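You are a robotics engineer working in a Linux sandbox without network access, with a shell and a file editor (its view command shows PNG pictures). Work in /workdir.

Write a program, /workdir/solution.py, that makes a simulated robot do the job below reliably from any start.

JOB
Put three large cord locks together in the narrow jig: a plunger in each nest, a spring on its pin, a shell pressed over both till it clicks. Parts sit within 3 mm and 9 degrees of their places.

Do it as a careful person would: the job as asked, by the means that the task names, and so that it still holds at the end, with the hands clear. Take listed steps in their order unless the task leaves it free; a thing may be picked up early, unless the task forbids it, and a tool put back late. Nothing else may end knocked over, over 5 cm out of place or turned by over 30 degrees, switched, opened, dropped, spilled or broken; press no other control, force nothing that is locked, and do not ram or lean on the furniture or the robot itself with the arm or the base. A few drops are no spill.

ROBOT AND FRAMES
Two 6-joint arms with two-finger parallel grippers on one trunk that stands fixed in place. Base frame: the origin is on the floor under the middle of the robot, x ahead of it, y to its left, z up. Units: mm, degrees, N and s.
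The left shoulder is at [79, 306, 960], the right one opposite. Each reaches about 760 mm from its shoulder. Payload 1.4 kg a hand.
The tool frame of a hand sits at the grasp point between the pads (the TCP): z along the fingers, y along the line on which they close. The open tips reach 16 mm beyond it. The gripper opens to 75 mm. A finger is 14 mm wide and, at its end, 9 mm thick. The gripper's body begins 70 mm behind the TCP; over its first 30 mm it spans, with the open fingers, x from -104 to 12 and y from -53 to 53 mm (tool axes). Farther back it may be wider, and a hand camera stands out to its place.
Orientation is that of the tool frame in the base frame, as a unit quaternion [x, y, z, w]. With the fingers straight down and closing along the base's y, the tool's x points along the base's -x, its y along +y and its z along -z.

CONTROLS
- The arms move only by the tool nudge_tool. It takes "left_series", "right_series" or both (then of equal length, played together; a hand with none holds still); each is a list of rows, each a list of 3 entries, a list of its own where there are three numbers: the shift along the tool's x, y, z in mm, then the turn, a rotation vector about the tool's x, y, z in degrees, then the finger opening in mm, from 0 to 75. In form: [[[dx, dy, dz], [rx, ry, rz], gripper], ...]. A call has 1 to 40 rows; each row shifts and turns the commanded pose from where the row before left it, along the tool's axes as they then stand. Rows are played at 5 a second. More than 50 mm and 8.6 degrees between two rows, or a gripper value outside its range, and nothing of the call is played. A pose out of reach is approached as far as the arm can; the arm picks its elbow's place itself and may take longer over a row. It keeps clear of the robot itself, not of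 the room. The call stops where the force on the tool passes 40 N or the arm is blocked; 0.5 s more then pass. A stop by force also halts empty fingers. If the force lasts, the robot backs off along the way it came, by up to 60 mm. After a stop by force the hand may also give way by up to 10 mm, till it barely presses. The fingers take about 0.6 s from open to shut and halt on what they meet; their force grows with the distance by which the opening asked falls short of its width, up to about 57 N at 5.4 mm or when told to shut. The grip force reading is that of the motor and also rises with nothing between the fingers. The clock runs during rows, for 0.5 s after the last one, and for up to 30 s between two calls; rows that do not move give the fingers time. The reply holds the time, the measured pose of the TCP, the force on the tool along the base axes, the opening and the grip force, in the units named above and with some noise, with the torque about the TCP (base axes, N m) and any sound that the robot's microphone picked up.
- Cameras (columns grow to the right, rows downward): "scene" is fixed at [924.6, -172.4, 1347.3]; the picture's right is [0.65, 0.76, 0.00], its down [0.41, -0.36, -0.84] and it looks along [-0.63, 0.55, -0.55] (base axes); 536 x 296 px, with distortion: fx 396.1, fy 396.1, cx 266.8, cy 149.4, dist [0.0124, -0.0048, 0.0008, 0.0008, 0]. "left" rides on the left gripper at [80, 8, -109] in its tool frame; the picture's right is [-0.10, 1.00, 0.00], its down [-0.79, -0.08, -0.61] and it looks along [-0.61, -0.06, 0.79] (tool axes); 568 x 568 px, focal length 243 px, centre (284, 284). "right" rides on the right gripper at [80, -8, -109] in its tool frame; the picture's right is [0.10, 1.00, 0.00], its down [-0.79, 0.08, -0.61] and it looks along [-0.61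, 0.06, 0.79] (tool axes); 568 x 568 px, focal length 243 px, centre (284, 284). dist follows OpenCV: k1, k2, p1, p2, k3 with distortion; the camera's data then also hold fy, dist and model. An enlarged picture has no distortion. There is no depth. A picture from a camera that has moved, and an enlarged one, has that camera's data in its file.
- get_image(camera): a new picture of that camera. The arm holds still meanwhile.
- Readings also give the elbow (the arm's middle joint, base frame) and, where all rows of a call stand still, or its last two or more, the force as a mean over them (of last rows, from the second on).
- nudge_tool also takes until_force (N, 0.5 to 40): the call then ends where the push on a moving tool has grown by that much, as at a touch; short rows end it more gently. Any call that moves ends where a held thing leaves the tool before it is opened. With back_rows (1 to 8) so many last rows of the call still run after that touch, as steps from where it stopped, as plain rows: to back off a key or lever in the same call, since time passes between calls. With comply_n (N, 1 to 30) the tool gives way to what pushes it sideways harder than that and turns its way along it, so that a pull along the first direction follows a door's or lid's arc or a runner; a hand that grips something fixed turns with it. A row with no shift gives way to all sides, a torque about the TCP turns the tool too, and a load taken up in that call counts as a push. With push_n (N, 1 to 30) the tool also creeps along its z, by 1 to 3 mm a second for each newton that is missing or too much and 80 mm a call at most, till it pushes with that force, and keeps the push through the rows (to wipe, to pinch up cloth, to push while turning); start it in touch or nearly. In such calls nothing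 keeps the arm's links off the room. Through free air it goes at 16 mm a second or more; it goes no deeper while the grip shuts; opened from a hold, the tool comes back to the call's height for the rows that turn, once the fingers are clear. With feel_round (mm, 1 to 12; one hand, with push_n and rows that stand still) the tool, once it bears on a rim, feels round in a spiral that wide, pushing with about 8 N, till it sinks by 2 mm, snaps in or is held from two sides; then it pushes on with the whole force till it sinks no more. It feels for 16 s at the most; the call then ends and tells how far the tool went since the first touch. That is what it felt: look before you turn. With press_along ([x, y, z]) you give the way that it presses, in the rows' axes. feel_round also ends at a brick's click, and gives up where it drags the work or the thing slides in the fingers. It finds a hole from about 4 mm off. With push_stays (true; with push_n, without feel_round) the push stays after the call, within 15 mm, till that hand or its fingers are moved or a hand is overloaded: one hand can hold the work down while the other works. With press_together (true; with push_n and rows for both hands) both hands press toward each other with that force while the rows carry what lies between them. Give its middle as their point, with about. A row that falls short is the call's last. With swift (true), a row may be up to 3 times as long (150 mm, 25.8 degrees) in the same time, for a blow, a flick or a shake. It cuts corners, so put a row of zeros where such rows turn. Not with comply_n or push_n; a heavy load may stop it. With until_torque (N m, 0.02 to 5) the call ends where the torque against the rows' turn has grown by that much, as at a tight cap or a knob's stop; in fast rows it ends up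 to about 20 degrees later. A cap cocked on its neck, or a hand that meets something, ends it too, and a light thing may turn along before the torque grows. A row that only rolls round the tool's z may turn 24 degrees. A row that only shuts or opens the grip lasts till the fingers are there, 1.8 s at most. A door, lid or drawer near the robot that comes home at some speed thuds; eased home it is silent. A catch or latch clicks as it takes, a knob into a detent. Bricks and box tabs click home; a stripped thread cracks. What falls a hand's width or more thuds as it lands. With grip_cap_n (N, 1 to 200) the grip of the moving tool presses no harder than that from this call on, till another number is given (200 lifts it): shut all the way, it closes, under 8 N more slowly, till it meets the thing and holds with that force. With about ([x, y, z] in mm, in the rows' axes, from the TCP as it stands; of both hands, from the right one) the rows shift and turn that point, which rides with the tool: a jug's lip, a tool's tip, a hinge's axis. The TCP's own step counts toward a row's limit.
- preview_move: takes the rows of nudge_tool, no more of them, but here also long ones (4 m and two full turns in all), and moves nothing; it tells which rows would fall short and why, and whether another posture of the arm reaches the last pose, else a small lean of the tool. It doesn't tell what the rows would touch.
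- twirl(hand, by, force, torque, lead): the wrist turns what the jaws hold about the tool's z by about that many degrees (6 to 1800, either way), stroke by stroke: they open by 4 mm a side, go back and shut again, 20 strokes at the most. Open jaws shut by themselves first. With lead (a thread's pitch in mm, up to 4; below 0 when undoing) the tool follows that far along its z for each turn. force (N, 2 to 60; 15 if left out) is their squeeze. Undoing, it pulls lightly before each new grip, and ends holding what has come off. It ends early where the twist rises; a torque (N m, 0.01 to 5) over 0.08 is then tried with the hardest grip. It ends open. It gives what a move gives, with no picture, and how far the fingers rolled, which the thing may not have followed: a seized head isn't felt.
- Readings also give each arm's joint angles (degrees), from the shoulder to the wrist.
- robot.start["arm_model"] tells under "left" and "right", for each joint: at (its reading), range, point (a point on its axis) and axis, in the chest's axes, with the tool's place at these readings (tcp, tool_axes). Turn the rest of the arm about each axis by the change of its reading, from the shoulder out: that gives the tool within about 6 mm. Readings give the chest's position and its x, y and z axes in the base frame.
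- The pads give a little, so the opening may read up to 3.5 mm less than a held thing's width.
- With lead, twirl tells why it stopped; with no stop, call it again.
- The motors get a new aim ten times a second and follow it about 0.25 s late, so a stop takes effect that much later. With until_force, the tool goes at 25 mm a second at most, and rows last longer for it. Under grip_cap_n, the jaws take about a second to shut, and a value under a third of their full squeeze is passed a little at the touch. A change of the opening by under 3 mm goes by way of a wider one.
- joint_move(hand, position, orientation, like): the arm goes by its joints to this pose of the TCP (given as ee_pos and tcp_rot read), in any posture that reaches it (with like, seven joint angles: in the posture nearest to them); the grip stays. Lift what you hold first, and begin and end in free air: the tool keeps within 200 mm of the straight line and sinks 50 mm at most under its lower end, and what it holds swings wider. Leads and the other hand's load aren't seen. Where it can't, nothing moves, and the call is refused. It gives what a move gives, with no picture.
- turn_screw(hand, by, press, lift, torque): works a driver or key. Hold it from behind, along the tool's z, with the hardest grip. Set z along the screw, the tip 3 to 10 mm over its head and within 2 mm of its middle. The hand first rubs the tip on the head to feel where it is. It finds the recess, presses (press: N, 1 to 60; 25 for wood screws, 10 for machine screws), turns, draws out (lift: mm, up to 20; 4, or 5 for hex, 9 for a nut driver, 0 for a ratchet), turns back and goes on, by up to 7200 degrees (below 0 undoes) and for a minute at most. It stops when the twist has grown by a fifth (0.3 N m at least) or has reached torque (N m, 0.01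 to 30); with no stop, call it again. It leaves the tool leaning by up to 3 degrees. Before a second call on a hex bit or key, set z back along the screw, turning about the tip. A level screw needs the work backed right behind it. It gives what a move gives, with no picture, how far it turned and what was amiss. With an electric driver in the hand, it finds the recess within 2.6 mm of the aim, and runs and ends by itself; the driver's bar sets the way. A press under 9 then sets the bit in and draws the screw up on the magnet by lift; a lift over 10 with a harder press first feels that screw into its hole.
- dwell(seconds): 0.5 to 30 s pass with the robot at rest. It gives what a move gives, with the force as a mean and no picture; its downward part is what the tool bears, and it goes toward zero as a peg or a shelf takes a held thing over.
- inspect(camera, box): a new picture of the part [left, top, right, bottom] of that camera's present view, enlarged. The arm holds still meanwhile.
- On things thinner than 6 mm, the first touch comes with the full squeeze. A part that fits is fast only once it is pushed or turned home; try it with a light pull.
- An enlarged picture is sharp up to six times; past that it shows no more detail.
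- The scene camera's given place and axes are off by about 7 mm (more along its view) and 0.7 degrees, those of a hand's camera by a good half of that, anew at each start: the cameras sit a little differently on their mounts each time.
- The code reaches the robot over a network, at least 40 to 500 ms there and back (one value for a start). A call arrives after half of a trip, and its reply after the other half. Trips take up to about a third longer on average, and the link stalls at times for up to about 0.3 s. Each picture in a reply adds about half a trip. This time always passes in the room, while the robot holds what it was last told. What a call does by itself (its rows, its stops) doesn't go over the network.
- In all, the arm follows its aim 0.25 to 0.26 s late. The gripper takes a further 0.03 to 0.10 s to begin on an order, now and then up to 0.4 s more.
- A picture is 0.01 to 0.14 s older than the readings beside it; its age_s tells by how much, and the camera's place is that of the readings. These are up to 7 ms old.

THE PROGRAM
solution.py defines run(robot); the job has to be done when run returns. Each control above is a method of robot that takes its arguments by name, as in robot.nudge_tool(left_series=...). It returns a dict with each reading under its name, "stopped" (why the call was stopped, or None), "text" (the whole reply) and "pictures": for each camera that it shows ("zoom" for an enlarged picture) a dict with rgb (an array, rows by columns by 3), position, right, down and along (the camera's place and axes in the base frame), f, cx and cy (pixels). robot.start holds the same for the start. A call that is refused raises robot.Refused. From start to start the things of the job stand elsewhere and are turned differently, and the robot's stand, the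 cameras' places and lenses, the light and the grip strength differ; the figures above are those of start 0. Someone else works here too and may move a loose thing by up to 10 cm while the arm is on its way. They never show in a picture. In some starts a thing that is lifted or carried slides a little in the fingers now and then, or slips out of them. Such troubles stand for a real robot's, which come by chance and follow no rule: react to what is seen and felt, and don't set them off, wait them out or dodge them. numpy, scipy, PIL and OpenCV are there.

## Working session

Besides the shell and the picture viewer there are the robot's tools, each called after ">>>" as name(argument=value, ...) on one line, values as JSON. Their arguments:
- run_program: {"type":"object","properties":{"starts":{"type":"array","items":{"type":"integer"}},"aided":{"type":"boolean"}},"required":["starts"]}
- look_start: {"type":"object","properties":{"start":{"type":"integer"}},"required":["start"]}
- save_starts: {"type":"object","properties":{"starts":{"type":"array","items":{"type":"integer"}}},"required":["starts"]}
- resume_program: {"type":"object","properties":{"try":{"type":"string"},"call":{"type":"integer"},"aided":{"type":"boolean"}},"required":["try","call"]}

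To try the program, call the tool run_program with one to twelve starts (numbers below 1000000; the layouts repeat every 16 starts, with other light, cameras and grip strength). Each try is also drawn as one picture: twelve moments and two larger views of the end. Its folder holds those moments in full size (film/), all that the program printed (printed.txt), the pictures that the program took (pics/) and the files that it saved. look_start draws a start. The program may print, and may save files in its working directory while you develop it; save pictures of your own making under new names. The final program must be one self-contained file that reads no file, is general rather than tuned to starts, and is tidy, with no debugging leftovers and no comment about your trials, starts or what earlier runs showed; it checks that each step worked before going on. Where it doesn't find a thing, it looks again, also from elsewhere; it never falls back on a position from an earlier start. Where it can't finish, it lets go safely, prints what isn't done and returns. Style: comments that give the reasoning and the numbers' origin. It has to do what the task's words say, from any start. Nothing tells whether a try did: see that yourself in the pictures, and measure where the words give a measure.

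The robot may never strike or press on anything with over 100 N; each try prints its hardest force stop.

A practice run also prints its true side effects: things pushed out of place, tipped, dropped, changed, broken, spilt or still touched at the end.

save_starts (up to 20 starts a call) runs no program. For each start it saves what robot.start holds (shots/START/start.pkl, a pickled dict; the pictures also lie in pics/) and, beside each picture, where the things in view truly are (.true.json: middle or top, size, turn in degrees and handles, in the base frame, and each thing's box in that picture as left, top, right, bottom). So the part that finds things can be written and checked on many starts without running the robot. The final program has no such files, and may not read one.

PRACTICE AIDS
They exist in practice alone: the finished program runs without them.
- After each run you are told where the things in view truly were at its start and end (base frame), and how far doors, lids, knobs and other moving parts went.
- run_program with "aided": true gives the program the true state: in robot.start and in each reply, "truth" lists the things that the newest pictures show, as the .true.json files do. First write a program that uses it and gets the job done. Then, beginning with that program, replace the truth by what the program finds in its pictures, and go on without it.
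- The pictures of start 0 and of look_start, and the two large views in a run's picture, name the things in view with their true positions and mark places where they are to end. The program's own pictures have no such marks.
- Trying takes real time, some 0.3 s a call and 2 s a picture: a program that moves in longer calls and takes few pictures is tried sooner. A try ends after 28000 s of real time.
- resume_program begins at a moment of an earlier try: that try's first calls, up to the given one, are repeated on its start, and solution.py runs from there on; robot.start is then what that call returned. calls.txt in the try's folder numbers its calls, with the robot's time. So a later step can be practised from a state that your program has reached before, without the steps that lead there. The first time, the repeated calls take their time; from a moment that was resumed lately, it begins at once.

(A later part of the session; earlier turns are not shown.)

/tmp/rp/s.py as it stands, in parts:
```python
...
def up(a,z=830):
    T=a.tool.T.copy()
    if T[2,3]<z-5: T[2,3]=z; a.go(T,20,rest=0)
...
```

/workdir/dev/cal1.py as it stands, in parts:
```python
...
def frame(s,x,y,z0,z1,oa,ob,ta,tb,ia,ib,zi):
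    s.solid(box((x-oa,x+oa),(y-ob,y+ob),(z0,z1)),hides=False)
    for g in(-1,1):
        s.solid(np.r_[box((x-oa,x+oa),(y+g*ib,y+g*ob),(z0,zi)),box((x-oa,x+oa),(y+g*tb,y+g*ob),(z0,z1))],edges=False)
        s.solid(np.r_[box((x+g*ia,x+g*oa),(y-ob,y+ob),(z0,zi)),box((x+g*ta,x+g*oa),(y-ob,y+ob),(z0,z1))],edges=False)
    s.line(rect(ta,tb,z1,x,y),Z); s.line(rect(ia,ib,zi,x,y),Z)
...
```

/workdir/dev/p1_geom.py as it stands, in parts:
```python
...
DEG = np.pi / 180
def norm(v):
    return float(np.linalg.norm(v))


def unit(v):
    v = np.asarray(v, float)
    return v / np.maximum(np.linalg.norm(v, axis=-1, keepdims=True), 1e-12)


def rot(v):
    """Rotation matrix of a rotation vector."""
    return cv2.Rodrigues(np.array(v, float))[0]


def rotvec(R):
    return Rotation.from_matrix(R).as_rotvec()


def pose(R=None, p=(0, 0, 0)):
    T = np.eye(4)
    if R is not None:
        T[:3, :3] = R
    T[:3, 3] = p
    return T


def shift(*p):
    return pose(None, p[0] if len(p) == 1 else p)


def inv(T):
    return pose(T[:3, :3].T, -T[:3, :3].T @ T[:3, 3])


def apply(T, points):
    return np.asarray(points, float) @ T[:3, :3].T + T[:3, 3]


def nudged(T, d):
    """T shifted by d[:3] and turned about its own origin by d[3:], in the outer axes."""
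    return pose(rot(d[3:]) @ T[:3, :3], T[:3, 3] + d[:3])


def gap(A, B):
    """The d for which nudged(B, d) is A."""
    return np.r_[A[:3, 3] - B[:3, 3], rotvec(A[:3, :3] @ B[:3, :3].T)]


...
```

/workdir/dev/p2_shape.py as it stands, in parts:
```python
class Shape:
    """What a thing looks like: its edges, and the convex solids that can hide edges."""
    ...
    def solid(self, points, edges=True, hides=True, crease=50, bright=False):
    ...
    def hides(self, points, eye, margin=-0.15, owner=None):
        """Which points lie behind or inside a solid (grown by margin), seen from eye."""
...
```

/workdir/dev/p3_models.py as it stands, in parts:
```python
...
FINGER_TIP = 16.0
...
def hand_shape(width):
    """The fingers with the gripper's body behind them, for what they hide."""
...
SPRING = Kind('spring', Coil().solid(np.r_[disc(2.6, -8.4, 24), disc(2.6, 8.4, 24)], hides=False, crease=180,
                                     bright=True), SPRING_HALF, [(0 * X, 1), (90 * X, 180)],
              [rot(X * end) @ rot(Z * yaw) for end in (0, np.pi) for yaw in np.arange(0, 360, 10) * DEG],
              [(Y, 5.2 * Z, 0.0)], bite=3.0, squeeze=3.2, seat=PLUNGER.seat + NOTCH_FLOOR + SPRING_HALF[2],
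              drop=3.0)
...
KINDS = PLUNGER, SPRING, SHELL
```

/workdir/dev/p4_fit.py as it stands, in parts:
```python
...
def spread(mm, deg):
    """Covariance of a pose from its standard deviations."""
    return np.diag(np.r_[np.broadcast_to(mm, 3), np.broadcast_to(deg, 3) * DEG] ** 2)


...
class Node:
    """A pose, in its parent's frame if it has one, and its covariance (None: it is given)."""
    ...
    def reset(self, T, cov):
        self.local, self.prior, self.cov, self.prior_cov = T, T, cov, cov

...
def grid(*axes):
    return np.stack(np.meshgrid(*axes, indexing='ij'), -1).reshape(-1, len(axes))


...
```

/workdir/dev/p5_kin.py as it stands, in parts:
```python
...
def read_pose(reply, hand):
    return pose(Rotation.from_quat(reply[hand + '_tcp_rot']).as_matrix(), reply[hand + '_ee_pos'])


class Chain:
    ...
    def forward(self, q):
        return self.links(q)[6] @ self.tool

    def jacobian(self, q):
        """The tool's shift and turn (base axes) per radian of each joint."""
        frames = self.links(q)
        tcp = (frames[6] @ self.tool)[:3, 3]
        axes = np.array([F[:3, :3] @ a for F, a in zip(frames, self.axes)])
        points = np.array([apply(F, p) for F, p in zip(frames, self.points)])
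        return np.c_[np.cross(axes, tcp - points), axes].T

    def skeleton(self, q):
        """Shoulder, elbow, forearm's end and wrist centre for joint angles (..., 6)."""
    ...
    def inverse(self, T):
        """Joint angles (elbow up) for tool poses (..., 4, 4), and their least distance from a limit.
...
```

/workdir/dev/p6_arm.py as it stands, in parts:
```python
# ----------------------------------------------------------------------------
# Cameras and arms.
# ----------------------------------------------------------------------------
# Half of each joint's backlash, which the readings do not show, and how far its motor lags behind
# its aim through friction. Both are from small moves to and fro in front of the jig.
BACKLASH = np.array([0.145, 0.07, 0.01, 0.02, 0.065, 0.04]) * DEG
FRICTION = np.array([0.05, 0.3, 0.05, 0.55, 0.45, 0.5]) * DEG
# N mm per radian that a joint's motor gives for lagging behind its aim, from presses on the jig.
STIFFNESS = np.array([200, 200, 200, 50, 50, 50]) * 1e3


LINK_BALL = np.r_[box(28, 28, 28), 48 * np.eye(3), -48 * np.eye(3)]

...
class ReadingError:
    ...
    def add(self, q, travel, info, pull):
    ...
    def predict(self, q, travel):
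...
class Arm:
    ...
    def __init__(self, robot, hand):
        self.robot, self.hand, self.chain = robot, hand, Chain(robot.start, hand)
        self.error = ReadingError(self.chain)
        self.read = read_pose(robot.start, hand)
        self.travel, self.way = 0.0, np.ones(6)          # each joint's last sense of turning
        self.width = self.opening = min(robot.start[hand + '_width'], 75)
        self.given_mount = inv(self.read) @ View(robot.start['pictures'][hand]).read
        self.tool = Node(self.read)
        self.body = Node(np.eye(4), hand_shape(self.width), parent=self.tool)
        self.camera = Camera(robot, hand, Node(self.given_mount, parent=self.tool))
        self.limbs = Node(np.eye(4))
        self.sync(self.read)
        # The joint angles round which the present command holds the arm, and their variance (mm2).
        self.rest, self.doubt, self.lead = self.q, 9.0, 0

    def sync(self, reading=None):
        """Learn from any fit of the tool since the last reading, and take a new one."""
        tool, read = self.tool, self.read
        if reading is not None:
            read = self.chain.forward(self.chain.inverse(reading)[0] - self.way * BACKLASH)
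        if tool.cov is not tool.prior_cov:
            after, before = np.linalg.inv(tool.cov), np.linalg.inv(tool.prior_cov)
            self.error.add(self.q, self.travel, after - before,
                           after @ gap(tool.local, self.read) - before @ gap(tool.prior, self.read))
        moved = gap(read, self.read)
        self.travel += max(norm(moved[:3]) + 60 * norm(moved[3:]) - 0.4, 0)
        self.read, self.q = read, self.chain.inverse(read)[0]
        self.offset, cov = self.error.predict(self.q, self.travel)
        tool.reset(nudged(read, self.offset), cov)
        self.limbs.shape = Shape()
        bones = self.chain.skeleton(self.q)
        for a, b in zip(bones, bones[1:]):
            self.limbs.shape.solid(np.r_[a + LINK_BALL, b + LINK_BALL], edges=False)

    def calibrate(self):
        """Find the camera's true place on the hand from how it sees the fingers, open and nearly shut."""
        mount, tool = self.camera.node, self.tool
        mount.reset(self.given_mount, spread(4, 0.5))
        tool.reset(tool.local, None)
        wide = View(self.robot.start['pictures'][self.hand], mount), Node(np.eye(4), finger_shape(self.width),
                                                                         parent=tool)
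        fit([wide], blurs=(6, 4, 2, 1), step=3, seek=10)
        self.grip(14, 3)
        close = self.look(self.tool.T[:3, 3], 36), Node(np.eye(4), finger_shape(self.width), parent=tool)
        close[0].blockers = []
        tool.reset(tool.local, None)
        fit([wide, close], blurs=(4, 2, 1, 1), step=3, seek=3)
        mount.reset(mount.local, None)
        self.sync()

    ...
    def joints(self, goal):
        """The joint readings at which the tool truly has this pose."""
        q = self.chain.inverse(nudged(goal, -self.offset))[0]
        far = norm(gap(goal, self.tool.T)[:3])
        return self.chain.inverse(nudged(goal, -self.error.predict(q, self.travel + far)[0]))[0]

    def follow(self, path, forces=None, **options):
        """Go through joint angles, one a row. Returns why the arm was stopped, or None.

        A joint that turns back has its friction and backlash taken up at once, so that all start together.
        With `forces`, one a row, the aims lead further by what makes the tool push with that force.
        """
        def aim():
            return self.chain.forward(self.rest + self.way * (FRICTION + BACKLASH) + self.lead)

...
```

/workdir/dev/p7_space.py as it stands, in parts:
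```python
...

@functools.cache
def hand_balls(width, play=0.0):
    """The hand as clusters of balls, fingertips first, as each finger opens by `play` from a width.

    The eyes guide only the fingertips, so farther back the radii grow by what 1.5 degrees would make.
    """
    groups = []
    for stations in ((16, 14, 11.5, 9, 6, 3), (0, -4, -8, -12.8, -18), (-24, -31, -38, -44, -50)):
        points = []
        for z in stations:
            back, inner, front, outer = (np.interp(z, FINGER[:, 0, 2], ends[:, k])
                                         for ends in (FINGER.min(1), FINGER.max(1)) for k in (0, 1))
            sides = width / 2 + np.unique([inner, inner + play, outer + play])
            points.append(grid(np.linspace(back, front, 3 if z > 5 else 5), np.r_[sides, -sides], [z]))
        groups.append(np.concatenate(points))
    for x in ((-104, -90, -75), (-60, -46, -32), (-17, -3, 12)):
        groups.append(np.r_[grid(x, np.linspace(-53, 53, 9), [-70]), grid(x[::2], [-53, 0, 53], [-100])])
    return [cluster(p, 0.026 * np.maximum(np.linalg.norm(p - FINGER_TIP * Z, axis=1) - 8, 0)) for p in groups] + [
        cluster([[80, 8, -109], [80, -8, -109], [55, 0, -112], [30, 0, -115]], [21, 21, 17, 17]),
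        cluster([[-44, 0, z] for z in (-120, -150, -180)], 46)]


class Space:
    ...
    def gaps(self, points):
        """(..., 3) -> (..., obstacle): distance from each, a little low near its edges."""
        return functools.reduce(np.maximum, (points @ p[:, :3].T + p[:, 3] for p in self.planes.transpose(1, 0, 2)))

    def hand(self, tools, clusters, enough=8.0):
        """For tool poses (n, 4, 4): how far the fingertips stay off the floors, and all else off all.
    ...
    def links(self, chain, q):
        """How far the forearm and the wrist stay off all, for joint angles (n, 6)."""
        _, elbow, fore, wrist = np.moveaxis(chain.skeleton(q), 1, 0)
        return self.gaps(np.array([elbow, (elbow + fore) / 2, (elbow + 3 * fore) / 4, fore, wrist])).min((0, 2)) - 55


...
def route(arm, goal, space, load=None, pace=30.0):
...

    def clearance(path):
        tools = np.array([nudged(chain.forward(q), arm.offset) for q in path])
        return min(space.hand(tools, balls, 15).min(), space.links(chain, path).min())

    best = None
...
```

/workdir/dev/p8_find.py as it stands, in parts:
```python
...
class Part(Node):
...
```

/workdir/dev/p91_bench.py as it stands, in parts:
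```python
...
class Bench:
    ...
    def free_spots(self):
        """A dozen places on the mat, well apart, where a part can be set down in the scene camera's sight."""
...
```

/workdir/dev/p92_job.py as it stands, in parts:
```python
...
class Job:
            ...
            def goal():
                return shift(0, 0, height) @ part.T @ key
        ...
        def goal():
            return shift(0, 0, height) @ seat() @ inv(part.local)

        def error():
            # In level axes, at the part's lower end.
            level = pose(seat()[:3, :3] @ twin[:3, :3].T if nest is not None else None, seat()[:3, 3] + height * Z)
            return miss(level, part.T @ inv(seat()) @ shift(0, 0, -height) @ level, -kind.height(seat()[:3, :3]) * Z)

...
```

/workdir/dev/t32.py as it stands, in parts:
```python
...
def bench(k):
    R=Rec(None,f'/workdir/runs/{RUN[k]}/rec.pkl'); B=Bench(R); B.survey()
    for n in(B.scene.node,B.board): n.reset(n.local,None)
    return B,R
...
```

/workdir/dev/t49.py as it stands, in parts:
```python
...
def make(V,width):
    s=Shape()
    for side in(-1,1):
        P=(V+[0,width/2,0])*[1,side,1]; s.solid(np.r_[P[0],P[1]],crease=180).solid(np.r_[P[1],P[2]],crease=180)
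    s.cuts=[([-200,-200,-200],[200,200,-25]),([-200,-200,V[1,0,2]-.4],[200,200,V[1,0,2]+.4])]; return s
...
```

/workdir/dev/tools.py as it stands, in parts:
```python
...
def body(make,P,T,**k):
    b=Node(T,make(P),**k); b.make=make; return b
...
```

```bash
cd /workdir/dev; mkdir -p old5; cp p[0-9]*_*.py x_*.py old5/
python - <<'EOF'
import re
s=open('p6_arm.py').read()
old=s[s.index("        # The joint angles round which the present"):s.index("    def calibrate(self):")]
new='''        # The joint angles round which the present command holds the arm, and their variance (mm2).
        self.rest, self.doubt, self.lead = self.q, 9.0, 0

    def sync(self, reading=None):
        """Learn from any fit of the tool since the last reading, and take a new one."""
        tool, read = self.tool, self.read
        if reading is not None:
            read = self.chain.forward(self.chain.inverse(reading)[0] - self.way * BACKLASH)
        if tool.cov is not tool.prior_cov and not self.bent:
            after, before = np.linalg.inv(tool.cov), np.linalg.inv(tool.prior_cov)
            self.error.add(self.q, self.travel, after - before,
                           after @ gap(tool.local, self.read) - before @ gap(tool.prior, self.read))
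        moved = gap(read, self.read)
        self.travel += max(norm(moved[:3]) + 60 * norm(moved[3:]) - 0.4, 0)
        self.read, self.q = read, self.chain.inverse(read)[0]
        self.offset, cov = self.error.predict(self.q, self.travel)
        # Under a load the arm bends unread, by about 2 mm for 15 N. Nothing is learned from that.
        self.bent = self.load > TOUCH
        tool.reset(nudged(read, self.offset), cov + self.bent * spread(0.13 * self.load, 0.03 * self.load))
        self.limbs.shape = Shape()
        bones = self.chain.skeleton(self.q)
        for a, b in zip(bones, bones[1:]):
            self.limbs.shape.solid(np.r_[a + LINK_BALL, b + LINK_BALL], edges=False)

'''
s=s.replace(old,new)
s=s.replace("""        self.limbs = Node(np.eye(4))
        self.sync(self.read)
""","""        self.limbs = Node(np.eye(4))
        # The upward force read after a descent in free air, and what the hand now bears beyond it.
        self.friction, self.load, self.bent = 2.5, 0.0, False
        self.sounds = []
        self.sync(self.read)
""")
s=s.replace("""STIFFNESS = np.array([200, 200, 200, 50, 50, 50]) * 1e3

""","""STIFFNESS = np.array([200, 200, 200, 50, 50, 50]) * 1e3
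# A load of so many N is a touch: the force reading's noise is under 1 N.
TOUCH = 3.5
""")
s=s[:s.index("    def follow(self")]+'''    def follow(self, path, touch=False, push=None):
        """Go through joint angles, one a row. With `touch` the hand may come to bear on something.

        A joint that turns back has its friction and backlash taken up at once, so that all start together.
        With `push`, one number a row, the aims lead further by what makes the tool push straight down so hard.
        """
        def aim():
            return self.chain.forward(self.rest + self.way * (FRICTION + BACKLASH) + self.lead)

        last, rows, first, farthest, way = aim(), [], self.rest, self.rest, self.way
        for k, q in enumerate(path):
            self.way = np.where((farthest - q) * self.way > 0.03 * DEG, -self.way, self.way)
            farthest = np.where((q - farthest) * self.way > 0, q, farthest)
            self.rest = q
            self.lead = 0 if push is None else -push[k] * self.chain.jacobian(q)[2] / STIFFNESS
            step = gap(aim(), last)
            pieces = int(max(norm(step[:3]) / 48, norm(step[3:]) / (8.4 * DEG))) + 1
            for _ in range(pieces):
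                new = nudged(last, step / pieces)
                row, last = inv(last) @ new, new
                rows.append([row[:3, 3].tolist(), (rotvec(row[:3, :3]) / DEG).tolist(), self.opening])
        rows.append([[0, 0, 0], [0, 0, 0], self.opening])
        for k in range(0, len(rows), 40):
            reply = self.robot.nudge_tool(**{self.hand + '_series': rows[k:k + 40]})
            self.sounds.append(str(reply.get('heard')))
            self.width, self.force = reply[self.hand + '_width'], np.array(reply[self.hand + '_ft_force'])
            self.load = max(self.force[2] - self.friction, 0) * touch
            self.body.shape = hand_shape(self.width)
            self.sync(read_pose(reply, self.hand))
            if reply['stopped']:
                # After a stop the command is the reading.
                self.rest, self.lead, self.doubt = self.q - self.way * FRICTION, 0, 9.0
                raise Mishap(f"the {self.hand} arm was stopped: {reply['stopped']}")
        far = norm(self.chain.jacobian(self.q)[:3] @ (self.rest - first))
        if far and push is None and not self.bent:
            # The arm sticks at random within 0.5 mm of where the command holds it: average that out.
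            self.doubt += 0.15 ** 2 + (0.03 * far) ** 2 + 0.5 ** 2 * (self.way != way)[:4].any()
            gain = self.doubt / (self.doubt + 0.5 ** 2)
            self.rest = self.rest + (self.q - self.rest) * [gain, gain, gain, gain, 1, 1]
            self.doubt *= 1 - gain

    def line(self, start, end, pace):
        """Joint angles that take the tool straight from one set to another, `pace` mm a row."""
        a, b = self.chain.forward(start), self.chain.forward(end)
        step = gap(b, a)
        count = int(max(norm(step[:3]) / pace, norm(step[3:]) / (6 * DEG))) + 1
        return list(self.chain.inverse(np.array([nudged(a, step * (k + 1) / count) for k in range(count)]))[0])

    def gentle(self, goal):
        """Joint angles for a pose. The last two joints are sticky: the others make up for small turns of them."""
        q = self.joints(goal)
        J, spared = self.chain.jacobian(q)[:3], (q - self.rest) * (np.arange(6) > 3)
        spared[np.abs(spared) > 0.5 * DEG] = 0
        return q - spared + np.r_[np.linalg.solve(J[:, :3], J @ spared), 0, 0, 0]

    def descend(self, goal, touch=False):
        """Come straight down on a pose, from 6 mm at least: that is how the arm lands most exactly."""
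        height = max(self.tool.T[2, 3] - goal[2, 3] - 2, 6)
        top = self.gentle(shift(0, 0, height) @ goal)
        self.follow([*self.line(self.rest, top, 8), *self.line(top, self.gentle(goal), 3.5)], touch)
        if not touch:
            self.friction += 0.5 * (self.force[2] - self.friction)

    def rise(self, height):
        """Straight up, as far as the arm reaches."""
        steps = np.linspace(0, height, int(height / 4) + 2)[1:]
        path, room = self.chain.inverse(np.array([shift(0, 0, s) @ self.chain.forward(self.rest) for s in steps]))
        self.follow(path[:int(np.cumprod(room > 0).sum())])

    def bear_down(self, start, end):
        """Change the downward push from one force to another, by up to 3 N a row, and hold it briefly."""
        push = np.r_[np.linspace(start, end, int(abs(end - start) / 3) + 2)[1:], end]
        self.follow([self.rest] * len(push), True, push)

    def grip(self, opening):
        self.opening = float(np.clip(opening, 0, 75))
        self.follow([self.rest] * 3, True)
'''
s=s.replace("self.grip(14, 3)","self.grip(14)")
s=s.replace('''# ----------------------------------------------------------------------------
# Cameras and arms.
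# ----------------------------------------------------------------------------
''','''# ----------------------------------------------------------------------------
# Cameras and arms.
# ----------------------------------------------------------------------------
class Mishap(Exception):
    """A step has not worked: look again and try anew."""


''')
s=s.replace("TOUCH = 3.5\n\nLINK_BALL","TOUCH = 3.5\nLINK_BALL")
open('p6_arm.py','w').write(s+'\n\n')

s=open('p7_space.py').read()
old=s[s.index("@functools.cache\ndef hand_balls"):s.index("    for x in ((-104")]
new='''# What a finger touches is stouter than it looks: 14 mm wide and 9 thick at its end, which is rounded.
# Rows: the tool's z, then the finger's least and greatest x and its outer face's distance from the pad.
FINGER_BULK = np.array([(-50, -64, 7.5, 23.5), (-12.8, -30.5, 7, 13), (14, -7, 7, 9.5), (17.4, -4.2, 4.2, 9)])
FINGER_END = FINGER_BULK[-1]


@functools.cache
def hand_balls(width, play=0.0):
    """The hand as clusters of balls, fingertips first, as each finger opens by `play` from a width.

    The eyes guide only the fingertips, so farther back the radii grow by what 1.5 degrees would make.
    """
    groups = []
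    for stations in ((17.4, 14, 11.5, 9, 6, 3), (0, -4, -8, -12.8, -18), (-24, -31, -38, -44, -50)):
        points = []
        for z in stations:
            back, front, outer = (np.interp(z, FINGER_BULK[:, 0], column) for column in FINGER_BULK.T[1:])
            sides = width / 2 + np.linspace(0, outer + play, 4)
            points.append(grid(np.linspace(back, front, 3 if z > 5 else 5), np.r_[sides, -sides], [z]))
        groups.append(np.concatenate(points))
'''
s=s.replace(old,new)
s=s.replace('''    def clearance(path):
        tools = np.array([nudged(chain.forward(q), arm.offset) for q in path])
        return min(space.hand(tools, balls, 15).min(), space.links(chain, path).min())
''','''    def clearance(path):
        tools = np.array([nudged(chain.forward(q), arm.offset) for q in path])
        return min(space.hand(tools, balls, 15).min(), space.links(chain, path).min())
''')
open('p7_space.py','w').write(s)
EOF
cat > p90_plan.py <<'EOF'
# ----------------------------------------------------------------------------
# Choosing grasps.
# ----------------------------------------------------------------------------
PLAY = 3.0                                    # between each open finger and the part, as a rule
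REGRASP = 4.0                                 # the cost of setting a part down on the way
BARE_HAND = hand_shape(10)


@functools.cache
def grasps(kind):
    """All the clean ways to hold a kind: the tool's poses in the part's frame, the widths, and costs."""
    found, thin = [], X if kind is SPRING else Y
    for axis, aim, cost in kind.grips:
        for turn in np.arange(0, 360, 3) * DEG:
            along = rot(axis * turn) @ (X if axis[2] else Z)
            R = np.c_[np.cross(axis, along), axis, along]
            width = 2 * kind.half @ np.abs(axis)
            found.append((pose(R, aim - along * (FINGER_TIP - kind.bite)), width, cost))
            # A part that lies flat is taken with a corner of the pads, which just touches the table.
            down = thin * np.sign(along @ thin)
            if along @ down > 0.5 and abs(axis @ thin) < 0.5:
                corner = np.array([np.clip(40 * R[:, 0] @ down, -5.5, 5.5), 0, FINGER_TIP])
                lowest = max(down @ R @ [x, 0, z] for z, *sides, _ in FINGER_BULK[-2:] for x in sides)
                depth = kind.half @ np.abs(thin) - 0.1
                origin = aim - R @ (corner * [0.5, 0, 1] - 0.8 * depth * Z)
                found.append((pose(R, origin + down * (depth - lowest - origin @ down)), width, cost + 0.6))
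    return tuple(np.array(column) for column in zip(*found))


def ramp(value, free, worst, cost, give=0.0):
    """No cost at `free`, growing to `cost` at `worst`, and not allowed beyond, but for a share `give`."""
    share = np.maximum((value - free) / (worst - free), 0)
    return np.where(share > 1 + give, np.inf, cost * share ** 2)


def tool_costs(arm, tools, widths, space, eye, give=0.0, play=PLAY):
    """What it costs an arm to work with its tool at each of these poses, which lie close together."""
    costs = ramp(np.abs(tools[:, 2, 1]), 0.12, 0.6, 20) + ramp(tools[:, 2, 2], -0.75, -0.3, 2, give)
    point = (tools @ [0, 0, FINGER_TIP, 1]).mean(0)[:3]
    # A typical posture tells how the readings will be off there.
    out = unit((point - arm.chain.points[0]) * [1, 1, 0])
    typical = arm.chain.inverse(pose(np.c_[-out, np.cross(Z, out), -Z] @ rot(-0.4 * Y), point))[0]
    offset = arm.error.predict(typical, arm.travel + 100)[0]
    live = np.nonzero(costs < np.inf)[0]
    for rise in (40, 0):
        read = tools[live]
        read[:, :3, :3] = rot(-offset[3:]) @ read[:, :3, :3]
        read[:, :3, 3] += rise * Z - offset[:3]
        q, room = arm.chain.inverse(read)
        # With the elbow bent by less than 30 degrees the force reading runs wild.
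        costs[live] += ramp(room / DEG, 15, 3, 1.5, give) + ramp(q[:, 2] / DEG, 50, 30, 1.5, give)
        keep = costs[live] < np.inf
        live, q = live[keep], q[keep]
    if len(live):
        tools, widths = tools[live], np.broadcast_to(widths, len(costs))[live]
        extra = ramp(space.links(arm.chain, q), 30, 5, 3, give)
        for width in np.unique(widths):
            floor, rest = space.hand(tools[widths == width], hand_balls(width, play))
            extra[widths == width] += ramp(floor, 1.5, -0.4, 0.7, 4 * give) + ramp(rest, 7, 0.5, 4, give)
        # The hand's camera sees best from 55 degrees off the plumb line. The scene camera should
        # see the fingertips too, and from another side.
        sight = tools[:, :3, :3] @ unit([80, 0, -125])
        toward = unit(eye - point)
        extra += ((np.arccos(sight[:, 2]) / DEG - 52) / 35) ** 2 + 6 * np.maximum(sight @ toward - 0.75, 0)
        eyes = ((eye - tools[:, :3, 3])[:, None] @ tools[:, :3, :3])[:, 0]
        bones = arm.chain.skeleton(q)[:, 1:] - point
        bones = np.concatenate([bones, (bones[:, 1:] + bones[:, :-1]) / 2], 1)
        extra += 2.0 * (BARE_HAND.hides(eyes, np.array([0, 0, FINGER_TIP + 4]), 1.0)
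                        | (np.linalg.norm(np.cross(bones, toward), axis=2).min(1) < 60))
        costs[live] += extra
    return costs


def grasp_costs(arm, kind, T, space, eye, give=0.0):
    """For each clean grasp of a part at T: what it costs this arm, and the best tool pose for it."""
    keys, widths, plain = grasps(kind)
    twins = T @ kind.twins
    if kind is SPRING:
        # It is never held by its lower end.
        twins = twins[twins[:, 2, 2] > -0.5]
    tools = twins[:, None] @ keys
    costs = tool_costs(arm, tools.reshape(-1, 4, 4), np.tile(widths, len(twins)), space, eye, give)
    costs = costs.reshape(len(twins), -1) + plain
    return costs.min(0), tools[costs.argmin(0), np.arange(len(keys))]


def pinches(part, count=24000):
    """Rough ways to take a part that lies too awkwardly for a clean one: clean grasps, askew at random.

    The closing pads square the part up, or at least hold it well enough to bring it into the open.
    Returns the tool's poses, the widths to clear, the clean grasps that they come from, and costs.
    """
    kind, random = part.kind, np.random.default_rng(0)
    keys, widths, plain = grasps(kind)
    clean = (part.T @ kind.twins)[:, None] @ keys
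    twin, key = np.nonzero((np.abs(clean[..., 2, 1]) < 0.15) & (clean[..., 2, 2] < -0.3))
    chosen = random.integers(len(key), size=count)
    clean, key = clean[twin, key][chosen], key[chosen]
    lean, yaw, slide, lift = random.uniform(-1, 1, (4, count)) * [[0.55], [0.8], [0.5 * kind.half[0]], [3]]
    lean *= random.random(count) < 0.6
    level = unit(np.cross(clean[:, :3, 1], Z))
    R = (Rotation.from_rotvec(yaw[:, None] * Z) * Rotation.from_rotvec(lean[:, None] * level)).as_matrix()
    tools = clean.copy()
    tools[:, :3, :3] = R @ clean[:, :3, :3]
    tools[:, :3, 3] += ((clean - tools)[:, :3, 2] * (FINGER_TIP - 3) + slide[:, None] * level
                        + np.maximum(lift, 0)[:, None] * Z)
    # Centre the fingers on the part, and see how much of it comes between the pads.
    corners = part.shape.corners
    bulk = np.concatenate([corners * [a, 1, b] if kind is not SPRING else corners * [1, 1, a * (2 * b - 1)]
                           for a in (0.2, 0.5, 0.75, 1) for b in (0.2, 0.6, 1)])
    bulk = apply(part.T, bulk[random.choice(len(bulk), 300)])
    local = (bulk - tools[:, None, :3, 3]) @ tools[:, :3, :3]
    low, high = local[..., 1].min(1), local[..., 1].max(1)
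    tools[:, :3, 3] += tools[:, :3, 1] * ((low + high) / 2)[:, None]
    between = (np.abs(local[..., 0]) < 5) & (local[..., 2] < FINGER_TIP - 1)
    caught = np.where(between, local[..., 1], -99).max(1) - np.where(between, local[..., 1], 99).min(1)
    good = (caught > 0.9 * widths[key]) & (between.mean(1) > 0.04)
    # Pads that meet a broad side askew may not square it up.
    costs = plain[key] + (yaw ** 2 + lean ** 2) * (6 + widths[key] / 2) + 0.4 * np.maximum(lift, 0) + (
        slide / kind.half[0]) ** 2 * 4
    return tools[good], np.ceil(high - low)[good], clean[good], widths[key][good], costs[good]


class Grasp:
    """How an arm is to take a part. `grip` is the tool's pose in the part's frame.

    The fingers must clear `span` by `play`. Shut, they stand `width` apart along `axis` of the part.
    """

    def __init__(self, cost, arm, part, tool, width, span=None, clean=None, play=PLAY):
        self.cost, self.arm, self.part, self.width, self.play = cost, arm, part, width, play
        self.grip, self.span = inv(part.T) @ tool, span or width
        self.axis = part.T[:3, :3].T @ (tool if clean is None else clean)[:3, 1]
        self.rough = clean is not None


class Planner:
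    """Plans how to bring a part of a kind to a nest, if need be by way of free spots on the mat."""

    def __init__(self, bench, kind, nest):
        self.bench, self.kind, self.nest, self.eye = bench, kind, nest, bench.scene.node.T[:3, 3]
        self.last = self.costs(self.seat(), bench.space(nest=nest))
        if self.last.min() == np.inf:
            self.last = self.costs(self.seat(), bench.space(nest=nest), 0.15)

    def seat(self):
        return shift(0, 0, self.kind.drop) @ self.bench.seat(self.kind, self.nest)

    def costs(self, T, space, give=0.0):
        return np.concatenate([grasp_costs(arm, self.kind, T, space, self.eye, give)[0] for arm in self.bench.arms])

    @functools.cached_property
    def detours(self):
        """The stops, what each grasp costs at each, and what is left to do from each."""
        space, stops, table = self.bench.space(), [], []
        for spot in self.bench.free_spots():
            for rest, span in self.kind.rests:
                for yaw in np.arange(0, span, 22.5 * DEG):
                    stops.append(pose(rot(Z * yaw) @ rest, spot + Z * self.kind.height(rest)))
                    table.append(self.costs(stops[-1], space) + (rest[2, 2] < 0.5))
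        table = np.array(table).reshape(-1, len(self.last))
        left = (table + self.last).min(1) + REGRASP
        holding = (table + left[:, None]).min(0, initial=np.inf)
        return stops, table, np.minimum(left, (table + holding).min(1) + REGRASP)

    def grasp(self, parts, grudge):
        """The best way to take one of the parts, or None. grudge(arm, part, tools) gives further costs."""
        firsts = []
        for part in parts:
            space = self.bench.space(without=[part])
            for k, arm in enumerate(self.bench.arms):
                costs, tools = grasp_costs(arm, self.kind, part.T, space, self.eye)
                firsts.append((k, part, costs + part.doubt + grudge(arm, part, tools), tools))

        def best(onward):
            totals = np.array([costs + onward.reshape(2, -1)[k] for k, _, costs, _ in firsts])
            row, key = np.unravel_index(totals.argmin(), totals.shape)
            k, part, _, tools = firsts[row]
            return Grasp(totals[row, key], self.bench.arms[k], part, tools[key], grasps(self.kind)[1][key])

        found = best(self.last)
        if found.cost >= 2 * REGRASP + self.last.min():
            _, table, left = self.detours
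            found = best(np.minimum(self.last, (table + left[:, None]).min(0, initial=np.inf)))
        if found.cost > 6 * REGRASP + self.last.min():
            found = min([found, *(self.pinch(part, grudge) for part in parts)], key=lambda g: g.cost)
        return found if found.cost < np.inf else None

    def pinch(self, part, grudge):
        """The best rough way to take a part. Two more carries are reckoned to follow it."""
        space, options = self.bench.space(without=[part]), []
        tools, spans, clean, widths, plain = pinches(part)
        for arm in self.bench.arms:
            for play, cost in ((PLAY, 0), (1.5, 3)):
                costs = plain + cost + grudge(arm, part, tools) + tool_costs(arm, tools, spans, space, self.eye, 0.1, play)
                k = costs.argmin()
                options.append(Grasp(costs[k] + part.doubt + 4 * REGRASP + self.last.min(), arm, part, tools[k],
                                     widths[k], spans[k], clean[k], play))
        return min(options, key=lambda g: g.cost)

    def target(self, arm, part, seat_cost):
        """Where to put a part as it is now held: its pose there, and whether that is its place in the nest."""
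        def best(T, space):
            twins = T @ part.kind.twins
            if part.kind is SPRING:
                # Its own ends are alike, but the fingers must be at the upper one.
                twins = twins[twins[:, 2, 2] * (inv(part.local) @ [0, 0, FINGER_TIP - 3, 1])[2] > -0.5]
            costs = tool_costs(arm, twins @ inv(part.local), round(arm.width + 1), space, self.eye, 0.2)
            return costs.min(), twins[costs.argmin()]

        cost, T = best(self.seat(), self.bench.space(nest=self.nest))
        found = cost + seat_cost, shift(0, 0, -self.kind.drop) @ T, True
        if found[0] >= 2 * REGRASP + self.last.min():
            space, (stops, _, left) = self.bench.space(), self.detours
            for stop, onward in zip(stops, np.minimum(left, 60)):
                if onward < found[0] and space.gaps(stop[:3, 3])[1:].min() > 25:
                    cost, T = best(stop, space)
                    found = min(found, (cost + onward + (abs(T[2, 2]) < 0.5), T, False), key=lambda f: f[0])
        if found[0] == np.inf:
            raise Mishap(f'no place was found to put the {part.kind.name}')
        return found[1:]


def best_order(bench):
    """The leaflet's order, unless a finished lock would then stand in the hand's way."""
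    eye = bench.scene.node.T[:3, 3]

    @functools.cache
    def cost(kind, nest, done):
        placed = [Part(k, bench.seat(k, n), None) for k, n in done]
        for part, (_, n) in zip(placed, done):
            part.nest = n
        space = bench.space(without=bench.parts, nest=nest, extra=placed)
        T = shift(0, 0, kind.drop) @ bench.seat(kind, nest)
        return min(40, *(grasp_costs(arm, kind, T, space, eye)[0].min() for arm in bench.arms))

    def total(order):
        return sum(cost(kind, nest, frozenset(order[:k])) for k, (kind, nest) in enumerate(order))

    leaflet = [(kind, 0) for kind in KINDS] + [(kind, nest) for kind in KINDS for nest in (1, 2)]
    other = min(([(kind, nest) for nest in nests for kind in KINDS] for nests in ((0, 1, 2), (2, 1, 0))), key=total)
    return other if total(other) < total(leaflet) - 2 else leaflet


EOF
```

```text
(no output)
```

```bash
cd /workdir; ls dev dev/old5; wc -l dev/p*.py dev/x_*.py; cat dev/mk.sh
```

```text
dev:
bench.pkl
c1.pkl
c2.pkl
c4.pkl
c5.pkl
c7.pkl
cal1.py
cal2.py
cal3.py
cal4.py
cal5.py
cal6.py
cal7.py
e1.py
e10.py
e11.py
e12.py
e13.py
e2.py
e3.py
e4.py
e4b.py
e4base.py
e5.py
e6.py
e7.py
e8.py
e9.py
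env.py
jigs.pkl
lg.sh
lib0.py
mk.sh
mont.py
mv_014.pkl
mv_015_start0.pkl
mv_015_start1.pkl
o0.txt
o8.txt
old
old2
old3
old4
old5
p1_geom.py
p2_shape.py
p3_models.py
p4_fit.py
p5_kin.py
p6_arm.py
p7_space.py
p8_find.py
p90_plan.py
p91_bench.py
p92_job.py
prof
t1.py
t10.py
t11.py
t12.py
t13.py
t14.py
t2.py
t20.py
t21.py
t22.py
t23.py
t24.py
t3.py
t30.py
t31.py
t32.py
t33.py
t34.py
t35.py
t36.py
t4.py
t40.py
t41.py
t42.py
t43.py
t44.py
t45.py
t46.py
t47.py
t48.py
t49.py
t5.py
t50.py
t51.py
t6.py
t7.py
t8.py
t9.py
tools.py
truth.pkl
vw_014.pkl
vw_015_start0.pkl
vw_015_start1.pkl
ws.py
x_bot.py
x_bot_down.py
x_exp.py
x_rec.py

dev/old5:
p1_geom.py
p2_shape.py
p3_models.py
p4_fit.py
p5_kin.py
p6_arm.py
p7_space.py
p8_find.py
p90_plan.py
p91_bench.py
p92_job.py
x_bot.py
x_bot_down.py
x_exp.py
x_rec.py
    92 dev/p1_geom.py
    88 dev/p2_shape.py
   198 dev/p3_models.py
   330 dev/p4_fit.py
    96 dev/p5_kin.py
   256 dev/p6_arm.py
   135 dev/p7_space.py
   222 dev/p8_find.py
   244 dev/p90_plan.py
   225 dev/p91_bench.py
   213 dev/p92_job.py
    51 dev/x_bot.py
     5 dev/x_bot_down.py
    22 dev/x_exp.py
    53 dev/x_rec.py
  2230 total
#!/bin/bash
# usage: mk.sh eN.py  -> experiment build ; mk.sh -> final build
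cd /workdir/dev
if [ -n "$1" ]; then cat p[0-9]*_*.py x_rec.py x_exp.py "$@" > ../solution.py; else cat p[0-9]*_*.py > ../solution.py; fi
python -m py_compile ../solution.py
```

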